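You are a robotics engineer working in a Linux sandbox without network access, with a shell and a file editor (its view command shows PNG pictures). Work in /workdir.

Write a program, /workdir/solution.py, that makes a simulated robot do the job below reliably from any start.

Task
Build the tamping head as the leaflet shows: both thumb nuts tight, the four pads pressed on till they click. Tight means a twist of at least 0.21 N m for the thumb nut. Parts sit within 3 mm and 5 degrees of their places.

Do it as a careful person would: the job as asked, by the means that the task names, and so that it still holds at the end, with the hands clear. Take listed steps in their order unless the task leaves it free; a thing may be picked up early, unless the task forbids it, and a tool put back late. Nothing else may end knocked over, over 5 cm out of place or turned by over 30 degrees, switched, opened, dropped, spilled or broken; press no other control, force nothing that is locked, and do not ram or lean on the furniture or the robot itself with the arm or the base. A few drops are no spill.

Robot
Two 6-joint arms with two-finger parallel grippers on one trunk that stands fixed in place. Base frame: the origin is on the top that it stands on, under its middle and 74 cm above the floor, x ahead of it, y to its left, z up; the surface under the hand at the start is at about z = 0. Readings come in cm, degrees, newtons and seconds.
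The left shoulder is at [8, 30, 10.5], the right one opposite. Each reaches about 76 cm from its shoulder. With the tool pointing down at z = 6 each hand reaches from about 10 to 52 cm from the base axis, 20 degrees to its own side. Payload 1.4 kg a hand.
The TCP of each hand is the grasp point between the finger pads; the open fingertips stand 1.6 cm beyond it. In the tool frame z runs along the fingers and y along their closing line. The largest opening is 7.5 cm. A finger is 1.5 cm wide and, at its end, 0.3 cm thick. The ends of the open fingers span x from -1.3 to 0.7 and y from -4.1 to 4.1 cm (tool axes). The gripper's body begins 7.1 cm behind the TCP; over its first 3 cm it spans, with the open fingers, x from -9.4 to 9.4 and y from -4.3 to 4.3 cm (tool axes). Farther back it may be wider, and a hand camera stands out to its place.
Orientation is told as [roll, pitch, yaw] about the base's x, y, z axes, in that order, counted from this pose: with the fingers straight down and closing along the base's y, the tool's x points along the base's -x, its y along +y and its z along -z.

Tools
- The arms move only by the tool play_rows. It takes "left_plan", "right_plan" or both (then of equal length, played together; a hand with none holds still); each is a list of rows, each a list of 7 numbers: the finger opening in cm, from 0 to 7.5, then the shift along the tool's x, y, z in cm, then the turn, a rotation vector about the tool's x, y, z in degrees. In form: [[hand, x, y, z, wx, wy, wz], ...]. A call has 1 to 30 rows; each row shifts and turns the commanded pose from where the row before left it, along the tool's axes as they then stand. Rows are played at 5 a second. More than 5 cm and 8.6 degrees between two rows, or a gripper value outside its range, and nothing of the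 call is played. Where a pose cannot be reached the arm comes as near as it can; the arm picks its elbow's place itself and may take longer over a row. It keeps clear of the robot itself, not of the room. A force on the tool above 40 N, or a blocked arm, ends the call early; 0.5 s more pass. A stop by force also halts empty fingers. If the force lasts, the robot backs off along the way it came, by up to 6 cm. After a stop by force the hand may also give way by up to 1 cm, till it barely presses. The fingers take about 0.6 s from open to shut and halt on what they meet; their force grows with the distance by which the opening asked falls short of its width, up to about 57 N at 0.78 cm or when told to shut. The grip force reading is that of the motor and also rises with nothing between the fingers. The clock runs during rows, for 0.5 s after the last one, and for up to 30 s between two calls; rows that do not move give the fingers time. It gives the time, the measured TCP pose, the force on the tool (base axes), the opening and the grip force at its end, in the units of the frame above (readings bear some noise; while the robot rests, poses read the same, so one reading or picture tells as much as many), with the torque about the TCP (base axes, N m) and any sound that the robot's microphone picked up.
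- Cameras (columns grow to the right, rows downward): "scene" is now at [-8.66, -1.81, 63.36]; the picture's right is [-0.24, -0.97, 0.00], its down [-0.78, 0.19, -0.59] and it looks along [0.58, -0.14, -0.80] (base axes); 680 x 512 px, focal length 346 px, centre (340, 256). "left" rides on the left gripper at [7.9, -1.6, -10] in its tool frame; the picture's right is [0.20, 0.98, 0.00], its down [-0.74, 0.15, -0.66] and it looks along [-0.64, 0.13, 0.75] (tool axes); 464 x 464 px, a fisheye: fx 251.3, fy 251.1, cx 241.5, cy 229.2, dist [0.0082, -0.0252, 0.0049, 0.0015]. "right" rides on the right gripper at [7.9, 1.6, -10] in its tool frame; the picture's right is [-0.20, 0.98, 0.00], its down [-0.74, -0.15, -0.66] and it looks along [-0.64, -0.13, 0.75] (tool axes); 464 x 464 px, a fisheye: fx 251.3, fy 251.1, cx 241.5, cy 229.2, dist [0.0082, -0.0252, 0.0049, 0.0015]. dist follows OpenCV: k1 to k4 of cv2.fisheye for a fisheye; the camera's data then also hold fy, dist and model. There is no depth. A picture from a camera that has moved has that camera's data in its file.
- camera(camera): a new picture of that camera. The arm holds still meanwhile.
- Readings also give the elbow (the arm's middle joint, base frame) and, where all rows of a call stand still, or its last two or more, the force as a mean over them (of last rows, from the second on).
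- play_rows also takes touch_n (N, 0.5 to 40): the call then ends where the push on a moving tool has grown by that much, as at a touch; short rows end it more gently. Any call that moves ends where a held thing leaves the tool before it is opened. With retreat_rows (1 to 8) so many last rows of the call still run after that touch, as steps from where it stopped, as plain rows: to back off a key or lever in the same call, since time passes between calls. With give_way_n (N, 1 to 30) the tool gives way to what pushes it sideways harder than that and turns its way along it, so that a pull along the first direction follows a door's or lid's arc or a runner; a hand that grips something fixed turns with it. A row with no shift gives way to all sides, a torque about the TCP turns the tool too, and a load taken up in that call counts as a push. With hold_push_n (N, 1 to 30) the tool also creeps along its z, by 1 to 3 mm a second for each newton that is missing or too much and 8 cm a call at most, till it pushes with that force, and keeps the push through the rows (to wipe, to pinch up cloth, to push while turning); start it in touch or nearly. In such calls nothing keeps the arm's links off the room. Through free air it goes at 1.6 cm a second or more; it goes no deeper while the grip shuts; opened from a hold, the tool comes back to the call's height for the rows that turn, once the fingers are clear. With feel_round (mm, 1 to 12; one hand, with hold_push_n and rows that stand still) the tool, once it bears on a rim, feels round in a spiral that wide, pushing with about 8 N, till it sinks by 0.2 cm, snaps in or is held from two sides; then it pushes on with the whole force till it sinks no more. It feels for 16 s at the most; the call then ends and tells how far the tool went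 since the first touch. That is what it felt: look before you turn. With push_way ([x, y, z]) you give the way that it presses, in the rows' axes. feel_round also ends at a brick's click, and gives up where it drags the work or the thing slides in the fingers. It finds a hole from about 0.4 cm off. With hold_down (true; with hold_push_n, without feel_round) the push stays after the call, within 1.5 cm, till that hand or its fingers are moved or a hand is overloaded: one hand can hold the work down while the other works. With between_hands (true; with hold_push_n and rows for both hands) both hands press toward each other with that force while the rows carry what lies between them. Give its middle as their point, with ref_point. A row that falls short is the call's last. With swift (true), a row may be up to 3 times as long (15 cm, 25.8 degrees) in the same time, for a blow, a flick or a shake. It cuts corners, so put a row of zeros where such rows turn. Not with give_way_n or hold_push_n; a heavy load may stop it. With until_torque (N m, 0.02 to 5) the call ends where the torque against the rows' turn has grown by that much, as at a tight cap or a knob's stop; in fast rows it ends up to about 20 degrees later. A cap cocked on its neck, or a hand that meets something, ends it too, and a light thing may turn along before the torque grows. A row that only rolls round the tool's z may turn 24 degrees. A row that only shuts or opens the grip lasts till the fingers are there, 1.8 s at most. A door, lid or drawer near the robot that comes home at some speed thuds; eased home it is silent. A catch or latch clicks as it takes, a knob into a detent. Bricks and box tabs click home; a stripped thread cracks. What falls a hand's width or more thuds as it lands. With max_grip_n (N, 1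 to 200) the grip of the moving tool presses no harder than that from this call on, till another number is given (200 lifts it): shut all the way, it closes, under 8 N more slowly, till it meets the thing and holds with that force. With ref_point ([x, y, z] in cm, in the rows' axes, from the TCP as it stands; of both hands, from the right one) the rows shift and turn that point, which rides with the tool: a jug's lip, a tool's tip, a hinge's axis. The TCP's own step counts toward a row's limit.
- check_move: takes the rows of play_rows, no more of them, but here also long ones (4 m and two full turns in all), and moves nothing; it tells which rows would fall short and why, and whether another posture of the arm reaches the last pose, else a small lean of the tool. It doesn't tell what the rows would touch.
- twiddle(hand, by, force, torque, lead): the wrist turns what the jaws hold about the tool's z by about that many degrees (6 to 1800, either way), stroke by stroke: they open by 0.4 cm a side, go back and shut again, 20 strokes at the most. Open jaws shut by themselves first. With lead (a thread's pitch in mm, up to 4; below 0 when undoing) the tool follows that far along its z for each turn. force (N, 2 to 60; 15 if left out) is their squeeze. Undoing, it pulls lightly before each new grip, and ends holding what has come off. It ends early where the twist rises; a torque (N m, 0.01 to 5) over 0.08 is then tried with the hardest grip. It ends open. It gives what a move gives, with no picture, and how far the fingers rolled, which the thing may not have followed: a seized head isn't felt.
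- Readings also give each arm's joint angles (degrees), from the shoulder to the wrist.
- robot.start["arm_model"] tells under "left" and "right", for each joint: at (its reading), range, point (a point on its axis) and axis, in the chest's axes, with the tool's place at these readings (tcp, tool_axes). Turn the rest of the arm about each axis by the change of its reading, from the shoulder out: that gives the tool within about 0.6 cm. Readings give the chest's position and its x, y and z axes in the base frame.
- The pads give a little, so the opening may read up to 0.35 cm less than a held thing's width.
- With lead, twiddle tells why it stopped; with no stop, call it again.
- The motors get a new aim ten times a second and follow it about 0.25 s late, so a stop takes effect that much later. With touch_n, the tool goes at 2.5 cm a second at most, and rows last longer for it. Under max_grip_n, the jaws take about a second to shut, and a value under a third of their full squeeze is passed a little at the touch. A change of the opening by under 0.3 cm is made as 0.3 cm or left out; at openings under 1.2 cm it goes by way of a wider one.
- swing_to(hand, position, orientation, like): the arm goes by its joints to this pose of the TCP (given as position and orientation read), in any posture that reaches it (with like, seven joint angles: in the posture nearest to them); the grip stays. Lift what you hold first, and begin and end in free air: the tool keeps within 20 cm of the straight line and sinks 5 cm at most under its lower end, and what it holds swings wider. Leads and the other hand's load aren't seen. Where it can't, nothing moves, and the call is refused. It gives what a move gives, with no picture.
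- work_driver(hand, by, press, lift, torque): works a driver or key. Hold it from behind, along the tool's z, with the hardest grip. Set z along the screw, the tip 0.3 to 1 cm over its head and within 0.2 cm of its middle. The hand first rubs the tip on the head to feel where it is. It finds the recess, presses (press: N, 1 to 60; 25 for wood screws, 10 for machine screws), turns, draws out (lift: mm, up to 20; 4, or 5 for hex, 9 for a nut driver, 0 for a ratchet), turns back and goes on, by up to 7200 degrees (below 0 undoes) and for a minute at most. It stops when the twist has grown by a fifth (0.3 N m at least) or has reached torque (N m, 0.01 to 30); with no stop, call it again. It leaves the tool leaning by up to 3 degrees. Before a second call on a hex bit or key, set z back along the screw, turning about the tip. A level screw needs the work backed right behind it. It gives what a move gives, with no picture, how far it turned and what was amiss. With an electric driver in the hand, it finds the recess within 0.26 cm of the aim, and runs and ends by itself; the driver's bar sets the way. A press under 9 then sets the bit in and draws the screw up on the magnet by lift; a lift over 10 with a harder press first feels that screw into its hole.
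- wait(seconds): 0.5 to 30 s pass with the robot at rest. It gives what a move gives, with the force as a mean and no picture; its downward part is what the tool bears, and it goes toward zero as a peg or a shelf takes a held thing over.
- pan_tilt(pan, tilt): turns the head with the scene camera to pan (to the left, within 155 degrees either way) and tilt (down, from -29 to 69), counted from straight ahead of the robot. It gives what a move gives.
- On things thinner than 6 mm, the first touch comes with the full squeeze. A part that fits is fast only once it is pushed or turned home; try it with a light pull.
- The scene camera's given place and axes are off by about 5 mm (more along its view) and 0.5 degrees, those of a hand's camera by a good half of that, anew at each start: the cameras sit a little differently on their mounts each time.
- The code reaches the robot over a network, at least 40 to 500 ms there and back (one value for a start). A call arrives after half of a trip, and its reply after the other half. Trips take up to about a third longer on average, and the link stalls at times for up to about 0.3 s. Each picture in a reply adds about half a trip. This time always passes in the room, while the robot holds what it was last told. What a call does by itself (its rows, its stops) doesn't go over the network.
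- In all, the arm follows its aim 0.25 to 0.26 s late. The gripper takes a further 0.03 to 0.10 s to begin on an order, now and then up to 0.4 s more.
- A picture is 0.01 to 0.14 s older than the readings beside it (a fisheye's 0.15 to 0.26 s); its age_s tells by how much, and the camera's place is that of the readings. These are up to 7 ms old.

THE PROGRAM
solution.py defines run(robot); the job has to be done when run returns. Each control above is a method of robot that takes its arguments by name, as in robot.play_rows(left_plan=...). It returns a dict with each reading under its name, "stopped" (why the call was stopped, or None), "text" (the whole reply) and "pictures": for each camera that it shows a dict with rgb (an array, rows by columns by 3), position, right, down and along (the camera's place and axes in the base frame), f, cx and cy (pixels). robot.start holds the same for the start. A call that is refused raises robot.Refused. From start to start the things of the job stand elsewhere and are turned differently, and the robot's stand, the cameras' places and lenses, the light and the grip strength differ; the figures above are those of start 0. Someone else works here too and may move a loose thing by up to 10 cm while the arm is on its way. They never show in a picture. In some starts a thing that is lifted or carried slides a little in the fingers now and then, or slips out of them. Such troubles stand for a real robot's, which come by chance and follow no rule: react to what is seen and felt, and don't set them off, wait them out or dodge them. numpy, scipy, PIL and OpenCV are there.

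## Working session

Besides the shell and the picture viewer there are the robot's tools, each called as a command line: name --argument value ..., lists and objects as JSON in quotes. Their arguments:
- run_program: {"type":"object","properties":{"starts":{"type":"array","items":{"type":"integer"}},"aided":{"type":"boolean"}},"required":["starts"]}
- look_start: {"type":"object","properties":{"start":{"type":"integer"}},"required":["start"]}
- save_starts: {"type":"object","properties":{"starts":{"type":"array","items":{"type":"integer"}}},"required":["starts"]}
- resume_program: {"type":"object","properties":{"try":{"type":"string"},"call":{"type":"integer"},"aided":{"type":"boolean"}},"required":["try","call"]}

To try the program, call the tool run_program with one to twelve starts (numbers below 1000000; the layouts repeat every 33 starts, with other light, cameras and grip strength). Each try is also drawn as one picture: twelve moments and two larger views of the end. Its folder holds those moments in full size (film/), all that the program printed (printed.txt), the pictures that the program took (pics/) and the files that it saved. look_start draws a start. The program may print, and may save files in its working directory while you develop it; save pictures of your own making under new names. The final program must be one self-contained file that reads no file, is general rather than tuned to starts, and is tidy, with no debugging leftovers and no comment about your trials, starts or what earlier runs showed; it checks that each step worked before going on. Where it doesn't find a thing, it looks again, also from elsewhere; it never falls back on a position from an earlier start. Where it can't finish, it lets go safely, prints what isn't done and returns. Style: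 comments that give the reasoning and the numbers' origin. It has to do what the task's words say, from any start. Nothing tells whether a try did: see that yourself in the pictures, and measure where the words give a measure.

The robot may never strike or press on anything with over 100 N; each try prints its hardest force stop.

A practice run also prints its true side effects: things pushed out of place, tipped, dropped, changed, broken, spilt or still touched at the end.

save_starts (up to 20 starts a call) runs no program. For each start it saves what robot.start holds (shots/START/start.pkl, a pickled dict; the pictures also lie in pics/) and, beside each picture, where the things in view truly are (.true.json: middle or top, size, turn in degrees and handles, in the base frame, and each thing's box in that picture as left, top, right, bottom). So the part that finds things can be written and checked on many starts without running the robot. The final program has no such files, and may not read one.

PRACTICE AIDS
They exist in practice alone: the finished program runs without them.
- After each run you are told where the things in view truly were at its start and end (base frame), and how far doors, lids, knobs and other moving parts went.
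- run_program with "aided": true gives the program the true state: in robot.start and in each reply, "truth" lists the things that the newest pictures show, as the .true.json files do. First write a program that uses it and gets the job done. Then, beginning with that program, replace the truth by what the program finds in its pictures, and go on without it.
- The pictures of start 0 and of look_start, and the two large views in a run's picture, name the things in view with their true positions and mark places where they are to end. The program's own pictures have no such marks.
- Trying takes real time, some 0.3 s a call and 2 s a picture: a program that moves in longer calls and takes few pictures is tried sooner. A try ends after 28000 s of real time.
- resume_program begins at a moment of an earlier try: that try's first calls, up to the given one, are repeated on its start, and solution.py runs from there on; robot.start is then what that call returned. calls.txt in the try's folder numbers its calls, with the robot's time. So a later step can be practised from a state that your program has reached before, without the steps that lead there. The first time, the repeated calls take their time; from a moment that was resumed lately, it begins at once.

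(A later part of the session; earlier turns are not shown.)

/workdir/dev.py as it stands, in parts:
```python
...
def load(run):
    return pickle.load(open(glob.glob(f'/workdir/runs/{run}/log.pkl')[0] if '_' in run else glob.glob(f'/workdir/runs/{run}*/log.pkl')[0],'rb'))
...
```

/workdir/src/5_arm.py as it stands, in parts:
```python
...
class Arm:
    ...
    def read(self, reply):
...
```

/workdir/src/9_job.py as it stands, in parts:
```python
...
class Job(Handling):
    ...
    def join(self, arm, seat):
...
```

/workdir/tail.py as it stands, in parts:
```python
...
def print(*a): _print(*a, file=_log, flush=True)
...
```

```bash
cd /workdir && awk '/MARK nut0/{f=1} /MARK tight/{f=0} f' runs/038_start1/log.txt | cut -c1-150 | sed -n '1,175p'
```

```text
MARK nut0 call 404
stroke right 0 216 21.9
  inspect True [-0.02 -0.02  0.12  0.4  -0.01 -0.01] 0.80 45
  grip 35 [-0.05  0.15  0.16] 2.82 410
    turned 216 [0.05 0.11 0.2 ] 0.04 None
  grip 35 [ 0.09 -0.03 -0.1 ] 2.85 416
    turned 216 [ 0.13  0.08 -0.1 ] 0.06 None
  grip 35 [ 0.18  0.14 -0.01] 2.88 422
    turned 216 [0.2  0.07 0.01] 0.06 None
  grip 35 [-0.01  0.   -0.17] 2.88 428
    turned 216 [ 0.09  0.07 -0.14] 0.04 None
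  grip 35 [ 0.   -0.08 -0.19] 2.85 434
    turned 216 [ 0.12  0.06 -0.09] 0.04 None
  grip 35 [ 0.02 -0.08 -0.06] 2.82 440
    turned 216 [0.06 0.09 0.01] -0.01 None
  grip 35 [ 0.03 -0.1  -0.07] 2.82 446
    turned 144 [ 0.04  0.07 -0.08] 0.1 None
  inspect True [ 0.01 -0.02  0.12 -0.07 -0.4   0.  ] 0.93 52
  inspect True [ 0.1   0.02 -0.08  0.29 -0.78 -0.36] 0.97 78
stroke right 30 144 11.6
  inspect True [-0.05 -0.01  0.03  1.02 -0.08 -0.  ] 0.91 51
  grip 35 [-0.18  0.22  0.  ] 2.85 459
    turned 144 [ 0.   -0.06  0.25] 0.06 None
  grip 35 [-0.   -0.05 -0.08] 2.82 464
    turned 144 [-0.06 -0.09  0.1 ] 0.08 None
  grip 35 [-0.11 -0.15 -0.14] 2.82 469
    turned 144 [-0.09 -0.08  0.02] 0.06 None
  grip 35 [0.08 0.1  0.14] 2.85 475
    turned 144 [ 0.12 -0.07  0.31] 0.09 None
  grip 35 [ 0.04 -0.11  0.01] 2.85 481
    turned 144 [ 0.03 -0.08  0.18] 0.09 None
  grip 35 [-0.02 -0.15 -0.13] 2.82 487
    turned 144 [-0.03 -0.06  0.08] 0.07 None
  grip 35 [-0.11 -0.18 -0.18] 2.82 493
    turned 144 [ 0.13 -0.06  0.53] 0.08 None
  grip 35 [-0.16 -0.09 -0.08] 2.85 498
    turned 144 [-0.17 -0.09  0.1 ] 0.08 None
  grip 35 [-0.15 -0.01 -0.15] 2.88 505
    turned 144 [-0.15 -0.07  0.03] 0.07 None
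  grip 35 [0.04 0.08 0.14] 2.82 511
    turned 144 [-0.03 -0.1   0.33] 0.04 None
  grip 35 [-0.02  0.   -0.06] 2.82 517
    turned 144 [ 0.01 -0.1   0.13] 0.11 None
  grip 35 [-0.03 -0.03 -0.12] 2.85 522
    turned 144 [-0.03 -0.08  0.06] 0.07 None
  grip 35 [-0.03  0.05 -0.06] 2.85 527
    turned 144 [-0.03 -0.08  0.12] 0.09 None
  grip 35 [-0.08  0.05 -0.13] 2.82 532
    turned 144 [-0.08 -0.07  0.01] 0.1 None
  grip 35 [-0.08 -0.01 -0.17] 2.82 537
    turned 144 [-0.08 -0.1  -0.05] 0.06 None
  grip 35 [-0.09  0.06 -0.13] 2.85 542
    turned 120 [-0.04 -0.02 -0.08] 0.1 None
  grip 45 [-0.07 -0.02  0.03] 2.85 550
    twist 2.2 0.33 -1.1
    twist 2.9 0.29 -1.9
    twist 3.9 0.33 -2.8
    twist 4.7 0.33 -3.6
    twist 5.4 0.23 -4.1
    twist 6.7 0.31 -5.3
    twist 7.6 0.31 -5.8
    twist 8.4 0.4 -7.2
    twist 8.8 0.3 -7.6
    twist 9.7 0.28 -8.3
    twist 10.7 0.35 -9.4
    twist 11.4 0.32 -10.1
    twist 12.2 0.32 -11.1
    twist 13.0 0.3 -11.6
    turned 16 [-0.08  0.03  0.  ] 0.3 None
  grip 35 [-0.08 -0.13  0.07] 2.79 568
    turned 8 [-0.08  0.04  0.11] 0.09 None
  grip 45 [ 0.14 -0.1   0.02] 2.79 574
    twist 2.2 0.35 -1.1
    twist 2.8 0.36 -1.8
    twist 3.4 0.29 -2.2
    twist 4.4 0.29 -2.9
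    twist 5.4 0.36 -4.1
    twist 5.9 0.33 -4.4
    twist 6.7 0.33 -5.0
    twist 7.4 0.32 -5.9
    twist 8.2 0.33 -6.7
    twist 9.0 0.4 -7.3
    twist 9.3 0.26 -8.0
    twist 10.5 0.31 -8.7
    twist 11.3 0.36 -9.5
    twist 11.9 0.43 -10.6
    turned 8 [0.09 0.13 0.01] 0.43 None
  grip 35 [-0.04  0.1   0.02] 2.85 592
    turned 16 [-0.17  0.07  0.37] 0.08 None
  grip 45 [-0.09 -0.12  0.03] 2.85 598
    twist 2.2 0.19 -1.7
    twist 3.7 0.13 -3.1
    twist 5.6 0.21 -4.9
    twist 7.1 0.18 -6.1
    twist 8.7 0.21 -7.5
    twist 10.1 0.26 -8.7
    twist 11.3 0.26 -9.8
    twist 12.4 0.34 -10.8
    twist 13.1 0.33 -11.7
    twist 13.8 0.29 -12.1
    twist 14.8 0.32 -13.2
    twist 15.6 0.33 -13.8
    twist 16.4 0.39 -14.5
    twist 16.8 0.4 -15.1
    turned 16 [-0.15  0.05 -0.01] 0.4 None
  grip 35 [0.11 0.14 0.06] 2.88 616
    turned 16 [-0.09  0.06  0.19] 0.06 None
  grip 45 [-0.08 -0.05 -0.15] 2.85 622
    twist 2.2 0.37 -1.2
    twist 2.7 0.2 -1.7
    twist 4.2 0.29 -2.6
    twist 5.2 0.32 -4.0
    twist 6.0 0.3 -4.8
    twist 6.9 0.25 -5.8
    twist 8.1 0.21 -7.3
    twist 9.5 0.2 -8.9
    twist 11.0 0.23 -10.2
    twist 12.3 0.23 -11.5
    twist 13.7 0.17 -12.9
    twist 15.3 0.22 -14.0
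    twist 16.7 0.28 -15.3
    twist 17.7 0.22 -16.4
    turned 16 [-0.19  0.07 -0.02] 0.22 None
  grip 35 [ 0.02  0.04 -0.01] 2.88 640
    turned 8 [-0.19  0.07  0.14] 0.18 None
  grip 45 [0.04 0.09 0.16] 2.85 646
    twist 2.2 0.38 -0.8
    twist 2.7 0.29 -1.7
    twist 3.6 0.32 -2.2
    twist 4.4 0.35 -3.1
    twist 5.1 0.23 -4.1
    twist 6.4 0.34 -4.9
    twist 7.1 0.29 -6.1
    twist 8.0 0.24 -6.9
    twist 9.3 0.28 -8.0
    twist 10.3 0.27 -8.9
    twist 11.4 0.29 -10.1
    twist 12.4 0.27 -11.2
    twist 13.5 0.24 -12.6
    twist 14.7 0.27 -13.7
    turned 16 [0.01 0.03 0.19] 0.27 None
  grip 35 [ 0.03 -0.07 -0.08] 2.85 664
    turned 8 [ 0.03  0.02 -0.05] 0.13 None
  grip 45 [-0.06 -0.12  0.07] 2.85 670
    twist 2.2 0.36 -0.9
    twist 2.8 0.32 -1.5
    twist 3.6 0.33 -2.1
    twist 4.3 0.29 -2.7
    twist 5.3 0.35 -3.3
    twist 5.9 0.27 -4.3
    twist 7.0 0.32 -5.0
    twist 7.8 0.36 -6.1
    twist 8.4 0.32 -7.0
    twist 9.2 0.3 -7.9
    twist 10.1 0.33 -8.7
    twist 10.9 0.31 -9.5
    twist 11.7 0.31 -10.3
    twist 12.6 0.33 -11.0
    turned 8 [-0.03  0.07  0.15] 0.33 None
TROUBLE a thumb nut does not get tight 687 ~~~~^^^^^^^^^^^^
MARK trouble687 call 687
Trying again, as a thumb nut does not get tight.
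stroke right 40 144 10.7
  inspect True [-0.15 -0.06  0.06  0.47  0.24 -0.  ] 1.00 56
  grip 35 [-0.06  0.17  0.07] 2.82 696
    turned 8 [0.03 0.01 0.13] 0.22 None
  grip 45 [-0.07  0.08 -0.05] 2.82 702
    twist 2.2 0.47 -1.1
    twist 2.2 0.32 -1.3
    twist 3.0 0.38 -2.1
    twist 3.5 0.32 -2.3
    twist 4.3 0.42 -2.9
    twist 4.5 0.33 -3.3
    twist 5.2 0.4 -4.1
    twist 5.6 0.37 -4.6
```

```bash
cd /workdir && cat src/5_arm.py
```

```text
# ---------------------------------------------------------------------------- moving an arm

# As measured on the joints, in degrees: how far friction lets each trail its command, how that
# grows with each N m of load, how far each N m makes it sag, and how far its link trails the
# motor through play in the gears.
BAND = np.array([0.3, 0.28, 0.3, 0.55, 0.55, 0.45])
BAND_GROWTH = 0.12
SAG = np.array([0, 0.035, 0.02, 0.55, 1.0, 0])
SLACK = np.array([0.17, 0.06, 0.03, 0.03, 0.09, 0.06])
STIFFNESS = np.radians([80, 80, 80, 10, 10, 10])  # N m for each degree of lag
USUAL_LOADS = np.array([0, 7, 4.5, 0, 0, 0])
WIDE_OPEN = 7.5

# What is unknown of an arm, with its spread: each joint's offset (degrees), its change with the
# joint's load (degrees for each N m), the step from the camera's stated mount to its true one,
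# and the shift and tilt of the arm as a whole.
ARM_SPREAD = ([0.6, 0.7, 0.7, 2.6, 1.8, 2.8] + [0.01, 0.15, 0.25, 0.35, 0.4, 0.01]
              + [0.25, 0.25, 0.4, 0.35, 0.35, 0.35] + [0.15, 0.15, 0.2, 0.3, 0.4])


class Arm:
    """Joint angles are true ones, as far as known, unless they are called reading or command.
    Those two go with the stated linkage."""

    def __init__(self, robot, side, errors):
        self.robot, self.side, self.errors = robot, side, errors
        self.stated = self.linkage = Linkage(robot.start, side)
        self.opening, self.held, self.command, self.clicked = WIDE_OPEN, None, None, False
        self.habit = np.zeros((2, 6))  # what this arm adds to the middle and to the width of each band
        self.read(robot.start)
        self.stated_mount = inv(self.stated.place(self.reading)) @ View(robot.start['pictures'][side]).frame

    def read(self, reply):
        self.reply = reply
        turn = Rotation.from_euler('xyz', reply[self.side + '_orientation'], degrees=True).as_matrix() @ DOWN
        told = np.array(reply[self.side + '_joint angles'])[self.linkage.moving]
        # The pose is read to finer steps than the joint angles.
        finer = self.stated.solve(pose(turn, reply[self.side + '_position']))
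        self.reading = finer if abs(finer - told).max() < 1 else told
        self.gap = reply[self.side + '_finger_gap']
        self.clicked |= any(sound in str(reply.get('heard')) for sound in ('snap', 'click'))
        if self.command is None or 'commanded pose is now the measured' in reply['text']:
            self.command = self.reading

    def footing(self, errors):
        """How the arm as a whole is moved from the stated one. At the start the TCP is read in its true
        place, so this takes back the shift that the joints' offsets cause there."""
        tcp = self.stated.tool[:3, 3]
        offset = np.radians(errors[:6]) @ self.stated.levers(self.stated.rest, tcp)
        return shift(*tcp - offset) @ to_pose(np.r_[errors[18:], 0]) @ shift(*-tcp)

    def burden(self, joints):
        """The torque of the held part on each joint; the motors do not know of it."""
        if self.held is None:
            return np.zeros(6)
        middle = self.linkage.place(joints) @ self.held.frame @ np.r_[self.held.kind.balls[:, :3].mean(0), 1]
        return -self.linkage.levers(joints, middle[..., :3])[..., 2] * self.held.kind.weight / 100

    def error(self, joints, errors=None):
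        errors = self.errors if errors is None else errors
        return errors[..., :6] + errors[..., 6:12] * (self.linkage.loads(joints) + self.burden(joints) - USUAL_LOADS)

    @property
    def pull(self):
        """For each joint, the way it was last pulled, from -1 to 1."""
        return np.clip((self.command - self.reading) / 0.15, -1, 1)

    @property
    def joints(self):
        return self.reading + self.error(self.reading) - SLACK * self.pull

    @property
    def tool(self):
        return self.linkage.place(self.joints)

    @property
    def mount(self):
        return self.stated_mount @ to_pose(self.errors[12:18])

    def trail(self, joints, way):
        """How far each joint trails its command while it turns that way. For way 0 it is the middle
        of the band in which friction holds the joint."""
        loads, burden = self.linkage.loads(joints), self.burden(joints)
        width = BAND + BAND_GROWTH * abs(loads + burden) + self.habit[1]
        return way * width - SAG * loads - burden / STIFFNESS + self.habit[0]

    def balls(self, joints, opening, held=None, stated=False):
        """Arm, hand and load as balls: centres for each posture, and radii."""
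        linkage = self.stated if stated else self.linkage
        hand = hand_balls(opening, self.mount[:3, 3])
        if held is not None:
            hand = np.vstack([hand, np.c_[carry(held.frame, held.kind.balls[:, :3]), held.kind.balls[:, 3]]])
        centres, radii = arm_balls(linkage, joints)
        return np.concatenate([carry(linkage.place(joints), hand[:, :3]), centres], -2), np.r_[hand[:, 3], radii]

    def anchor(self):
        """Rows count from the commanded pose, which no reading tells and which drifts; a swing sets it."""
        command = np.clip(self.reading + self.trail(self.reading, 0), *self.linkage.limits)
        tool = self.stated.place(command)
        orientation = Rotation.from_matrix(tool[:3, :3] @ DOWN).as_euler('xyz', degrees=True)
        try:
            reply = self.robot.swing_to(hand=self.side, position=tool[:3, 3].tolist(), orientation=orientation.tolist())
        except self.robot.Refused:
            return
        self.command = command
        self.read(reply)

    def play(self, commands, **options):
        """Plays joint commands, one a row or split where that is too long. Tells whether all were played."""
        path = [self.command]
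        for command in commands:
            ends = np.array([path[-1], np.clip(command, *self.linkage.limits)])
            for count in itertools.count(1):
                tools = self.linkage.place(np.linspace(*ends, count + 1))
                steps = to_step(inv(tools[:-1]) @ tools[1:])
                if length(steps[:, :3]).max() < 4 and length(steps[:, 3:]).max() < 8.3:
                    break
            path.extend(np.linspace(*ends, count + 1)[1:])
        tools = self.linkage.place(np.array(path))
        rows = np.c_[np.full(len(path) - 1, self.opening), to_step(inv(tools[:-1]) @ tools[1:])]
        for first in range(0, len(rows), 30):
            try:
                reply = self.robot.play_rows(**{self.side + '_plan': rows[first:first + 30].tolist()}, **options)
            except self.robot.Refused as refusal:
                raise Trouble(f'a move was refused ({refusal})') from refusal
            self.command = path[min(first + 30, len(rows))]
            self.read(reply)
            if reply['stopped'] or 'out of reach' in reply['text']:
                self.anchor()  # a stop leaves the command some degrees off what is read
                return False
        return True

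    def lead(self, path):
        """Commands that lead each joint by what it trails. A joint that need not move is left be."""
        at, command, commands = self.joints, self.command, []
        way = np.zeros(6)
        for goal in path:
            moves = (abs(goal - at) > 0.12) | ((goal - at) * way > 0)
            way, at = np.where(moves, np.sign(goal - at), way), np.where(moves, goal, at)
            reading = goal - self.error(goal - self.errors[:6]) + way * SLACK
            command = np.where(moves, reading + self.trail(reading, way), command)
            commands.append(command)
        return commands

    def steady(self, commands, free=True, **options):
        """Plays commands and lets the arm come to rest. The robot takes up a small change of the
        command only along with a larger one, so the shoulder's is stirred within its friction.
        A free move, one that touches nothing, shows how far the joints trail."""
        before, last = self.reading, commands[-1]
        recent = last - [self.command, *commands][max(len(commands) - 3, 0)]
        down = recent[1] > 0 if abs(recent[1]) > 1 else last[1] > (before + self.trail(before, 0))[1]
        if len(commands) > 3 and recent[1]:
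            down = recent[1] > 0
        stirred = last - SHOULDER * (0.6 if down else -0.6)
        done = self.play([*commands, stirred, last, stirred, last], **options)
        if done and free:
            way = np.sign(recent) * ((self.reading - before) * np.sign(recent) > 0.15) * (abs(recent) > 0.05)
            surprise = np.clip(self.command - self.reading - self.trail(self.reading, way), -0.5, 0.5)
            self.habit = np.clip(self.habit + 0.25 * surprise * (abs(way), way), [[-0.6], [-0.2]], 0.6)
        return done

    def follow(self, path, **options):
        return self.steady(self.lead(path), **options)

    def line(self, goal, pace, start=None):
        """Postures along the straight line to a tool pose, pace cm (or twice as many degrees) apart."""
        start = self.tool if start is None else start
        step = to_step(inv(start) @ goal)
        count = int(max(length(step[:3]), length(step[3:]) / 2) / pace) + 1
        path = self.linkage.solve(np.array([start @ to_pose(step * (i + 1) / count) for i in range(count)]))
        if self.linkage.leeway(path - self.errors[:6]).min() < 0.5:
            raise Trouble('a straight move is out of reach')
        return path

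    def glide(self, goal, pace=1.0, **options):
        return self.follow(self.line(goal, pace), **options)

    def landing(self, goal, point, joints, span):
        """The turns of the shoulder and the wrist that take a point of the tool from where a posture
        has it to where the goal pose has it. With a span, the tool's yaw is brought right too."""
        tool = self.linkage.place(joints)
        spot = carry(tool, point)
        rates = np.radians(np.c_[self.linkage.levers(joints, spot), self.linkage.hinges(joints)[1][:, 2]]).T
        miss = np.r_[carry(goal, point) - spot, np.radians(to_step(goal @ inv(tool))[5])]
        free = [1, 3, 4, 5] if span else [1, 3, 4]
        change = np.zeros(6)
        change[free] = np.linalg.solve(rates[:len(free), free], miss[:len(free)])
        aside = rates[:, 3:] @ change[3:] * (1, 1, 1, span)
        return change, length(aside)

    def settle(self, goal, point, height, within=0.05, span=0.0):
        """Stops a height above a tool pose, so that lowering by the shoulder alone, with the other
        joints held by their friction, lands a point of the tool within so much of its place.
        The heavy joints move in jerks, so the wrist makes up for their small errors."""
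        posture = self.linkage.solve(goal)
        if self.linkage.leeway(posture - self.errors[:6]) < 1:
            raise Trouble('a place is out of reach')
        hover = self.linkage.swung_up(posture, carry(goal, point), height)
        if abs(hover - self.joints).max() > 2.5 and not self.glide(self.linkage.place(hover), 0.7):
            raise Trouble('the way to a place is barred')
        for _ in range(8):
            off = posture - self.joints
            coarse = np.where(abs(off) > (0.35, np.inf, 1.2, np.inf, np.inf, np.inf if span else 1.5), off, 0)
            change, miss = self.landing(goal, point, self.joints + SHOULDER * off + coarse, span)
            sink = change[1] + hover[1] - self.joints[1]  # what the shoulder lacks of the hovering height
            change = coarse + np.where(abs(change) > 0.05, change, 0)
            change[1] = sink if abs(sink) > 0.55 else 0
            if miss < within and not change[:3].any():
                return True
            self.steady([self.nudged(change)] * 2)
        return False

    def nudged(self, change):
        """The command for a small change of the joints; it errs on the short side. Pitch joints that
        are to stay get the middle of their bands, where a jolt does not shift them."""
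        way = np.sign(change)
        lag = np.maximum((self.command - self.reading) * way, self.trail(self.reading, 0.85 * way) * way)
        rest = np.where(PITCH, self.reading + self.trail(self.reading, 0), self.command)
        return np.where(way, self.reading + change + way * lag + SLACK * (way - self.pull), rest)

    def lower(self, point, z, **options):
        """Lowers (or raises) a point of the tool to a height by the shoulder alone."""
        spot = carry(self.tool, point)
        change = self.linkage.swung_up(self.joints, spot, z - spot[2]) - self.joints
        rest = self.nudged(np.zeros(6))
        start = np.where(SHOULDER, self.reading + self.trail(self.reading, np.sign(change)), rest)
        return self.steady([rest, *np.linspace(start, start + change, 2 + int(abs(z - spot[2]) / 0.3))], **options)

    def pressing(self):
        """By how many degrees the shoulder lags on its way down, beyond what friction explains."""
        return (self.command - self.reading - self.trail(self.reading, 1))[1]

    def relax(self):
        """Takes the push off the joints without moving them."""
        self.play([self.reading + self.trail(self.reading, 0)] * 2)

    def set_opening(self, opening, **options):
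        self.opening = opening
        self.play([self.nudged(np.zeros(6))] * (6 if opening == 0 else 2), **options)

    def bearing(self, point, force):
        """The command that makes the tool, as it stands, bear with a force on a point."""
        lag = self.linkage.levers(self.joints, point) @ force / 100 / STIFFNESS
        return self.reading + lag + self.trail(self.reading, np.clip(lag / 0.5, -1, 1))
```

```bash
cd /workdir && cat > t.py <<'EOF'
import re,pickle,numpy as np
for s in (14,5,3,1,17,13,22):
    L=open('runs/038_start%d/log.txt'%s).read().split('\n')
    log=pickle.load(open('runs/038_start%d/log.pkl'%s,'rb')); calls={c[0]:c for c in log['calls']}
    print('==',s)
    cur=None; out=[]; n=0
    for l in L:
        if l.startswith('stroke'):
            if out: print('   ',' | '.join(out)); out=[]
            print(l); side=l.split()[1]
        m=re.match(r'  grip 45 .*\] ([\d.]+) (\d+)',l)
        if m: cur=[]; n=int(m[2])
        m=re.match(r'    twist ([\d.]+) ([-\d.]+) ([-\d.]+)',l)
        if m: cur.append(float(m[2]))
        if l.startswith('    turned') and cur:
            out.append('%d n%d med%.2f max%.2f F%.0f'%(n,len(cur),np.median(cur),max(cur),calls[n][3][side+'_gripper_force'])); cur=None
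        if 'TROUBLE' in l and 'nut' in l and n: out.append('T:'+l[8:30])
    if out: print('   ',' | '.join(out))
EOF
python3 t.py; grep -h heard runs/038_start*/log.txt | sed 's/#[0-9]*//' | sort | uniq -c
```

```text
== 14
stroke right 0 216 21.4
stroke left 10 160 14.6
    617 n14 med0.29 max0.35 F41 | 641 n14 med0.29 max0.35 F41 | 665 n14 med0.35 max0.40 F41 | 693 n14 med0.36 max0.46 F41 | 719 n3 med0.43 max0.43 F40
stroke left 10 160 14.6
stroke right 0 216 21.4
    783 n14 med0.28 max0.38 F41 | 807 n14 med0.37 max0.43 F42 | 831 n4 med0.40 max0.43 F42
stroke left 10 160 14.6
    857 n11 med0.35 max0.49 F40
== 5
stroke left 10 168 15.4
stroke right 0 216 21.7
    504 n14 med0.23 max0.27 F42 | 528 n14 med0.32 max0.36 F42 | 552 n14 med0.36 max0.43 F42 | 576 n14 med0.34 max0.41 F42 | 600 n14 med0.28 max0.37 F41 | 624 n14 med0.30 max0.36 F42 | T:a thumb nut does not g
stroke right 10 216 19.2
    655 n14 med0.35 max0.42 F42 | 679 n14 med0.35 max0.45 F42 | 703 n4 med0.41 max0.42 F41
stroke right 10 216 19.2
    T:the fingers slipped of
stroke right 0 216 17.5
stroke left 10 168 15.4
    774 n14 med0.38 max0.42 F41 | 798 n10 med0.39 max0.44 F42
stroke right 0 216 17.5
    827 n14 med0.29 max0.36 F41 | 851 n14 med0.29 max0.40 F41 | 875 n14 med0.32 max0.40 F41 | 899 n14 med0.38 max0.42 F42 | 923 n5 med0.41 max0.45 F42
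stroke left 10 168 15.4
    947 n12 med0.36 max0.45 F41
== 3
stroke right 0 216 21.3
stroke left 10 168 15.4
    502 n14 med0.34 max0.38 F44 | 526 n14 med0.34 max0.41 F43 | 551 n14 med0.32 max0.39 F44 | 575 n14 med0.29 max0.35 F43 | 599 n14 med0.33 max0.38 F43 | 623 n14 med0.38 max0.41 F43 | T:a thumb nut does not g
stroke left 20 160 13.3
    654 n14 med0.32 max0.39 F43 | 678 n14 med0.35 max0.41 F44 | 702 n11 med0.40 max0.43 F44
stroke left 20 160 13.3
stroke right 0 216 21.3
    768 n14 med0.23 max0.30 F43 | 792 n14 med0.30 max0.34 F44 | 816 n14 med0.29 max0.32 F43 | 840 n14 med0.32 max0.36 F43 | 864 n14 med0.32 max0.37 F43 | 888 n14 med0.26 max0.34 F43 | T:a thumb nut does not g
stroke right 10 216 19.2
    919 n14 med0.36 max0.40 F43 | 943 n14 med0.37 max0.42 F44 | 967 n14 med0.34 max0.41 F43 | 991 n14 med0.29 max0.37 F43 | 1015 n14 med0.36 max0.42 F44 | 1039 n14 med0.39 max0.43 F43 | T:a thumb nut does not g
stroke right 0 216 17.2
    1070 n12 med0.39 max0.42 F43
stroke left 20 160 13.3
    1103 n6 med0.38 max0.43 F43
== 1
stroke right 0 216 21.9
stroke right 30 144 11.6
    550 n14 med0.32 max0.40 F41 | 574 n14 med0.33 max0.43 F40 | 598 n14 med0.28 max0.40 F41 | 622 n14 med0.23 max0.37 F41 | 646 n14 med0.29 max0.38 F41 | 670 n14 med0.32 max0.36 F40 | T:a thumb nut does not g
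stroke right 40 144 10.7
    702 n14 med0.36 max0.47 F41 | 726 n14 med0.38 max0.51 F41 | 751 n14 med0.37 max0.52 F41 | 775 n9 med0.36 max0.42 F40
stroke right 40 144 10.7
stroke right 0 216 21.9
    823 n14 med0.17 max0.22 F40 | 847 n14 med0.28 max0.34 F41 | 871 n14 med0.25 max0.29 F41 | 895 n14 med0.20 max0.31 F42 | 919 n14 med0.27 max0.37 F41 | 943 n14 med0.23 max0.29 F41 | T:a thumb nut does not g
stroke right 10 216 19.3
    974 n14 med0.23 max0.28 F41 | 998 n14 med0.24 max0.28 F40 | 1022 n14 med0.27 max0.32 F41 | 1046 n14 med0.29 max0.34 F40 | 1070 n14 med0.30 max0.36 F41 | 1094 n14 med0.32 max0.39 F41 | T:a thumb nut does not g
stroke right 0 216 17.6
    1125 n14 med0.26 max0.32 F40 | 1149 n14 med0.27 max0.34 F41 | 1173 n14 med0.33 max0.39 F41 | 1197 n14 med0.33 max0.39 F41 | 1221 n14 med0.28 max0.34 F41 | 1245 n14 med0.33 max0.39 F42 | T:a thumb nut does not g
stroke right 10 216 15.9
    1276 n14 med0.35 max0.39 F41 | 1300 n14 med0.33 max0.40 F40 | 1324 n14 med0.29 max0.38 F41 | 1348 n14 med0.31 max0.38 F40 | 1372 n14 med0.39 max0.43 F41 | 1396 n14 med0.38 max0.46 F40 | T:a thumb nut does not g
stroke right 20 200 15.1
    1427 n6 med0.37 max0.43 F40
stroke right 40 144 10.7
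    1451 n4 med0.66 max0.67 F41
== 17
stroke right 0 216 21.1
stroke right 10 152 13.9
    525 n14 med0.29 max0.33 F41 | 549 n14 med0.30 max0.34 F40 | 573 n14 med0.36 max0.41 F40 | 598 n14 med0.37 max0.42 F41 | 622 n14 med0.35 max0.40 F40 | 646 n14 med0.33 max0.40 F40 | T:a thumb nut does not g
stroke right 20 160 13.3
    677 n14 med0.38 max0.40 F40 | 701 n6 med0.40 max0.44 F40
stroke right 20 160 13.3
    T:the fingers slipped of
stroke right 30 152 11.5
    T:the fingers slipped of
stroke right 20 160 11.1
    T:the fingers slipped of
stroke right 10 152 10.7
    T:the fingers slipped of
stroke right 40 152 10.1
    T:the fingers slipped of
stroke right 30 152 9.3
    T:the fingers slipped of
stroke right 20 160 9.1
stroke right 0 216 21.1
    834 n14 med0.33 max0.35 F40 | 858 n14 med0.35 max0.39 F39 | 882 n14 med0.26 max0.38 F40 | 906 n14 med0.26 max0.33 F39 | 930 n14 med0.30 max0.36 F40 | 954 n14 med0.36 max0.43 F40 | T:a thumb nut does not g
stroke right 10 216 19.1
    985 n14 med0.38 max0.42 F40 | 1009 n14 med0.28 max0.40 F40 | 1033 n14 med0.30 max0.38 F40 | 1057 n4 med0.40 max0.42 F40
stroke right 20 160 9.1
    1080 n3 med0.44 max0.48 F40
== 13
stroke right 10 208 19.1
stroke left 20 136 11.7
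stroke left 30 144 11.3
stroke left 40 144 10.4
stroke left 30 144 9.5
stroke left 20 136 9.2
stroke left 40 144 8.6
stroke left 30 144 8.0
stroke left 20 136 7.7
== 22
stroke right 0 216 21.5
stroke right 10 160 14.6
    566 n14 med0.24 max0.30 F42 | 590 n14 med0.31 max0.36 F43 | 617 n14 med0.36 max0.38 F44 | 641 n14 med0.35 max0.42 F45 | 667 n14 med0.30 max0.43 F44 | 693 n14 med0.30 max0.36 F43 | T:a thumb nut does not g
stroke right 20 160 13.3
    724 n14 med0.27 max0.36 F43 | 748 n14 med0.34 max0.41 F45 | 772 n14 med0.35 max0.42 F43 | 796 n5 med0.42 max0.48 F41
stroke right 20 160 13.3
    T:the fingers slipped of
stroke right 30 160 12.1
    T:the fingers slipped of
stroke right 10 160 11.7
stroke right 0 216 21.5
    882 n6 med0.42 max0.46 F42
stroke right 10 160 11.7
    908 n14 med0.29 max0.40 F42 | 932 n14 med0.27 max0.40 F42 | 956 n14 med0.34 max0.39 F43 | 980 n14 med0.38 max0.44 F43 | 1004 n14 med0.40 max0.44 F43 | 1028 n6 med0.41 max0.48 F44 | T:a thumb nut does not g
stroke right 20 160 10.8
    1051 n7 med0.36 max0.48 F42
     19    heard snap
```

```bash
cd /workdir && cat > t.py <<'EOF'
import re,pickle,numpy as np
for s in (1,3):
    log=pickle.load(open('runs/038_start%d/log.pkl'%s,'rb'))
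    T=log['truth']; first=True
    for n in sorted(T):
        if log['marks']['nut0']['n']-3<=n<=log['marks']['tight']['n']+2:
            t=T[n]
            if first: print([x for x in t if 'nut' in str(x)][:1]); first=False
            print(s,n,[(x.get('middle'),x.get('turn')) for x in t if 'nut' in str(x.get('name')) or 'plate' in str(x.get('name'))])
EOF
python3 t.py | cut -c1-400
```

```text
[{'name': 'thumb nut', 'centre': [47.0, -8.5, 10.2], 'size': [3.0, 3.0, 1.7], 'yaw': -165.0, 'tilt': 0, 'foot_top_z': [9.4, 11.1]}]
1 404 [(None, None), (None, None)]
1 407 [(None, None), (None, None), (None, None)]
1 452 [(None, None), (None, None), (None, None)]
1 453 [(None, None), (None, None), (None, None)]
1 456 [(None, None), (None, None)]
1 692 [(None, None), (None, None)]
1 789 [(None, None), (None, None)]
1 790 [(None, None), (None, None)]
1 794 [(None, None), (None, None), (None, None)]
1 809 [(None, None), (None, None), (None, None)]
1 810 [(None, None), (None, None), (None, None)]
1 814 [(None, None), (None, None), (None, None)]
1 965 [(None, None), (None, None), (None, None)]
1 1116 [(None, None), (None, None), (None, None)]
1 1267 [(None, None), (None, None), (None, None)]
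1 1418 [(None, None), (None, None), (None, None)]
1 1438 [(None, None), (None, None), (None, None)]
1 1439 [(None, None), (None, None), (None, None)]
1 1442 [(None, None), (None, None)]
1 1460 [(None, None), (None, None)]
1 1461 [(None, None), (None, None)]
[{'name': 'thumb nut', 'centre': [41.2, 18.2, 10.2], 'size': [3.0, 3.0, 1.7], 'yaw': 133.0, 'tilt': 0, 'foot_top_z': [9.4, 11.1]}]
3 355 [(None, None), (None, None), (None, None)]
3 360 [(None, None), (None, None), (None, None)]
3 405 [(None, None), (None, None), (None, None)]
3 406 [(None, None), (None, None), (None, None)]
3 411 [(None, None), (None, None), (None, None)]
3 645 [(None, None), (None, None), (None, None)]
3 718 [(None, None), (None, None), (None, None)]
3 719 [(None, None), (None, None), (None, None)]
3 723 [(None, None), (None, None), (None, None)]
3 738 [(None, None), (None, None), (None, None)]
3 739 [(None, None), (None, None), (None, None)]
3 744 [(None, None), (None, None), (None, None)]
3 910 [(None, None), (None, None), (None, None)]
3 1061 [(None, None), (None, None), (None, None)]
3 1087 [(None, None), (None, None), (None, None)]
3 1088 [(None, None), (None, None), (None, None)]
3 1093 [(None, None), (None, None), (None, None)]
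3 1114 [(None, None), (None, None), (None, None)]
3 1115 [(None, None), (None, None), (None, None)]
```

```bash
cd /workdir && cat > t.py <<'EOF'
import re,pickle,numpy as np
for s in (1,3,5,17,22,14):
    log=pickle.load(open('runs/038_start%d/log.pkl'%s,'rb'))
    T=log['truth']; last=None
    for n in sorted(T):
        if log['marks']['nut0']['n']-3<=n<=log['marks']['tight']['n']+2:
            t=T[n]
            l=' '.join('%s(%.1f,%.1f) z%.1f yaw%.0f t%s'%(x['name'][:1],*x['centre'],x['yaw'],x['tilt']) for x in t if 'nut' in x['name'] or 'plate' in x['name'])
            if l!=last: print(s,n,l)
            last=l
EOF
python3 t.py | cut -c1-400
```

```text
1 404 g(42.2,-21.4) z8.0 yaw69 t0 t(47.0,-8.5) z10.2 yaw-165 t0
1 407 g(42.2,-21.4) z8.0 yaw69 t0 t(37.4,-34.2) z10.2 yaw81 t0 t(47.0,-8.5) z10.2 yaw-165 t0
1 452 g(42.2,-21.4) z8.0 yaw69 t0 t(37.4,-34.2) z9.7 yaw93 t0 t(47.0,-8.5) z10.2 yaw-165 t0
1 456 g(42.2,-21.4) z8.0 yaw69 t0 t(47.0,-8.5) z10.2 yaw-165 t0
1 692 g(42.2,-21.3) z8.1 yaw70 t1 t(47.0,-8.5) z9.4 yaw63 t0
1 789 g(42.2,-21.4) z8.1 yaw70 t1 t(47.0,-8.5) z9.4 yaw50 t0
1 794 g(42.2,-21.4) z8.1 yaw70 t1 t(37.4,-34.2) z9.7 yaw93 t0 t(47.0,-8.5) z9.4 yaw50 t0
1 809 g(42.2,-21.3) z8.1 yaw70 t1 t(37.4,-34.2) z9.7 yaw93 t0 t(47.0,-8.5) z9.4 yaw57 t0
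1 965 g(42.2,-21.3) z8.1 yaw69 t0 t(37.4,-34.2) z9.6 yaw-111 t0 t(47.0,-8.5) z9.4 yaw58 t0
1 1116 g(42.2,-21.3) z8.0 yaw69 t0 t(37.4,-34.2) z9.5 yaw-11 t0 t(47.0,-8.6) z9.4 yaw58 t0
1 1267 g(42.2,-21.4) z8.0 yaw69 t0 t(37.4,-34.2) z9.5 yaw-57 t0 t(47.0,-8.6) z9.4 yaw58 t0
1 1418 g(42.2,-21.4) z8.0 yaw69 t0 t(37.3,-34.2) z9.5 yaw-93 t0 t(47.1,-8.6) z9.4 yaw58 t0
1 1438 g(42.2,-21.4) z8.0 yaw69 t0 t(37.3,-34.2) z9.5 yaw-95 t0 t(47.1,-8.6) z9.4 yaw58 t0
1 1442 g(42.2,-21.4) z8.0 yaw69 t0 t(47.1,-8.6) z9.4 yaw58 t0
3 355 g(32.8,7.4) z8.0 yaw-128 t0 t(41.2,18.2) z10.2 yaw133 t0 t(24.5,-3.5) z10.2 yaw-83 t0
3 405 g(32.8,7.4) z8.0 yaw-128 t0 t(41.2,18.2) z10.2 yaw133 t0 t(24.5,-3.5) z9.7 yaw-72 t0
3 645 g(32.8,7.4) z8.1 yaw-128 t1 t(41.2,18.2) z9.4 yaw0 t0 t(24.4,-3.5) z9.7 yaw-72 t0
3 718 g(32.8,7.4) z8.1 yaw-128 t1 t(41.2,18.2) z9.4 yaw-6 t0 t(24.4,-3.5) z9.7 yaw-72 t0
3 738 g(32.8,7.4) z8.1 yaw-128 t1 t(41.1,18.2) z9.4 yaw41 t0 t(24.4,-3.5) z9.7 yaw-72 t0
3 910 g(32.8,7.4) z8.0 yaw-128 t0 t(41.1,18.2) z9.4 yaw42 t0 t(24.4,-3.5) z9.5 yaw13 t0
3 1061 g(32.7,7.4) z8.0 yaw-128 t0 t(41.2,18.2) z9.4 yaw42 t0 t(24.4,-3.5) z9.5 yaw-27 t0
3 1087 g(32.7,7.4) z8.0 yaw-128 t0 t(41.2,18.2) z9.4 yaw42 t0 t(24.4,-3.5) z9.5 yaw-37 t0
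5 362 g(32.8,-5.9) z8.0 yaw93 t0 t(32.0,7.8) z10.2 yaw66 t0 t(33.6,-19.6) z10.2 yaw77 t0
5 420 g(32.8,-5.9) z8.0 yaw93 t0 t(32.0,7.8) z9.7 yaw85 t0 t(33.6,-19.6) z10.2 yaw77 t0
5 646 g(32.8,-5.9) z8.1 yaw94 t1 t(32.0,7.8) z9.7 yaw85 t0 t(33.6,-19.6) z9.4 yaw-54 t0
5 712 g(32.8,-5.9) z8.1 yaw94 t1 t(32.0,7.8) z9.7 yaw85 t0 t(33.6,-19.6) z9.4 yaw-63 t0
5 729 g(32.8,-5.9) z8.1 yaw94 t1 t(32.0,7.8) z9.7 yaw85 t0 t(33.6,-19.6) z9.4 yaw-60 t0
5 739 g(32.8,-5.9) z8.0 yaw93 t0 t(32.0,7.8) z9.7 yaw85 t0 t(33.6,-19.6) z9.5 yaw77 t0
5 813 g(32.8,-5.8) z8.0 yaw93 t0 t(32.0,7.8) z9.4 yaw26 t0 t(33.6,-19.6) z9.5 yaw77 t0
5 933 g(32.8,-5.8) z8.0 yaw93 t0 t(32.0,7.8) z9.4 yaw26 t0 t(33.6,-19.6) z9.4 yaw62 t0
5 964 g(32.8,-5.8) z8.0 yaw93 t0 t(32.0,7.8) z9.4 yaw25 t0 t(33.6,-19.6) z9.4 yaw62 t0
17 376 g(37.5,-16.3) z8.0 yaw-53 t0 t(45.7,-27.3) z10.2 yaw8 t0 t(29.4,-5.3) z10.2 yaw139 t0
17 427 g(37.5,-16.3) z8.0 yaw-53 t0 t(45.7,-27.3) z10.2 yaw8 t0 t(29.3,-5.3) z9.7 yaw162 t0
17 668 g(37.5,-16.3) z8.1 yaw-53 t1 t(45.6,-27.3) z9.4 yaw-129 t0 t(29.4,-5.3) z9.7 yaw162 t0
17 712 g(37.5,-16.3) z8.1 yaw-53 t1 t(45.6,-27.3) z9.4 yaw-132 t0 t(29.4,-5.3) z9.7 yaw162 t0
17 729 g(37.5,-16.3) z8.1 yaw-53 t1 t(45.6,-27.3) z9.4 yaw-131 t0 t(29.4,-5.3) z9.7 yaw162 t0
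17 740 g(37.5,-16.3) z8.1 yaw-53 t1 t(45.6,-27.3) z9.4 yaw-130 t0 t(29.4,-5.3) z9.7 yaw162 t0
17 752 g(37.5,-16.3) z8.1 yaw-53 t1 t(45.6,-27.3) z9.4 yaw-129 t0 t(29.4,-5.3) z9.7 yaw162 t0
17 769 g(37.5,-16.3) z8.1 yaw-54 t1 t(45.6,-27.3) z9.4 yaw-125 t0 t(29.4,-5.3) z9.7 yaw162 t0
17 780 g(37.5,-16.3) z8.1 yaw-54 t1 t(45.6,-27.3) z9.4 yaw-124 t0 t(29.4,-5.3) z9.7 yaw162 t0
17 791 g(37.5,-16.3) z8.1 yaw-54 t1 t(45.6,-27.3) z9.4 yaw-123 t0 t(29.4,-5.3) z9.7 yaw162 t0
17 800 g(37.5,-16.3) z8.1 yaw-54 t1 t(45.6,-27.3) z9.4 yaw-76 t0 t(29.4,-5.3) z9.7 yaw162 t0
17 976 g(37.5,-16.3) z8.0 yaw-54 t0 t(45.6,-27.3) z9.4 yaw-76 t0 t(29.4,-5.3) z9.5 yaw-160 t0
17 1066 g(37.5,-16.3) z8.0 yaw-54 t0 t(45.6,-27.3) z9.4 yaw-76 t0 t(29.4,-5.3) z9.5 yaw-177 t0
22 418 g(34.9,-12.9) z8.0 yaw-41 t0 t(24.6,-3.9) z10.2 yaw-60 t0 t(45.3,-21.9) z10.2 yaw-107 t0
22 422 g(34.9,-12.9) z8.0 yaw-41 t0 t(24.6,-3.9) z10.2 yaw-60 t0
22 468 g(34.9,-12.9) z8.0 yaw-41 t0 t(24.6,-3.9) z9.7 yaw-40 t0
22 473 g(34.9,-12.9) z8.0 yaw-41 t0 t(24.6,-3.9) z9.7 yaw-40 t0 t(45.3,-21.9) z10.2 yaw-107 t0
22 715 g(34.9,-12.9) z8.1 yaw-41 t1 t(24.7,-3.8) z9.7 yaw-40 t0 t(45.2,-21.9) z9.4 yaw119 t0
22 806 g(34.9,-12.9) z8.1 yaw-41 t1 t(24.7,-3.8) z9.7 yaw-40 t0 t(45.2,-22.0) z9.4 yaw110 t0
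22 823 g(34.9,-12.9) z8.1 yaw-41 t1 t(24.7,-3.8) z9.7 yaw-40 t0 t(45.2,-22.0) z9.4 yaw113 t0
22 834 g(34.9,-12.9) z8.1 yaw-41 t1 t(24.7,-3.8) z9.7 yaw-40 t0 t(45.2,-22.0) z9.4 yaw114 t0
22 849 g(34.9,-12.9) z8.0 yaw-42 t0 t(24.7,-3.8) z9.7 yaw-40 t0 t(45.2,-22.0) z9.5 yaw-76 t0
22 855 g(34.9,-12.9) z8.0 yaw-42 t0 t(24.7,-3.8) z9.7 yaw-40 t0
22 893 g(34.9,-12.9) z8.0 yaw-42 t0 t(24.7,-3.8) z9.4 yaw-91 t0
22 898 g(34.9,-12.9) z8.0 yaw-42 t0 t(24.7,-3.8) z9.4 yaw-91 t0 t(45.2,-22.0) z9.5 yaw-76 t0
22 1042 g(34.9,-12.9) z8.0 yaw-42 t0 t(24.7,-3.8) z9.4 yaw-91 t0 t(45.2,-22.0) z9.4 yaw-129 t0
22 1063 g(34.9,-12.9) z8.0 yaw-42 t0 t(24.7,-3.8) z9.4 yaw-91 t0 t(45.2,-22.0) z9.4 yaw-137 t0
14 425 g(34.7,7.2) z8.0 yaw46 t0 t(25.2,-2.6) z10.2 yaw-26 t0 t(44.2,17.1) z10.2 yaw-153 t0
14 477 g(34.7,7.2) z8.0 yaw46 t0 t(25.2,-2.7) z9.7 yaw-10 t0 t(44.2,17.1) z10.2 yaw-153 t0
14 727 g(34.7,7.2) z8.1 yaw46 t1 t(25.1,-2.6) z9.7 yaw-10 t0 t(44.2,17.1) z9.4 yaw76 t0
14 749 g(34.6,7.3) z8.0 yaw46 t0 t(25.2,-2.7) z9.7 yaw-9 t0 t(44.0,17.2) z9.4 yaw-167 t0
14 840 g(34.5,7.3) z8.0 yaw46 t0 t(25.1,-2.7) z9.4 yaw-47 t0 t(44.0,17.2) z9.4 yaw-166 t0
14 873 g(34.5,7.3) z8.0 yaw46 t0 t(25.1,-2.7) z9.4 yaw-47 t0 t(44.0,17.2) z9.4 yaw-169 t0
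```

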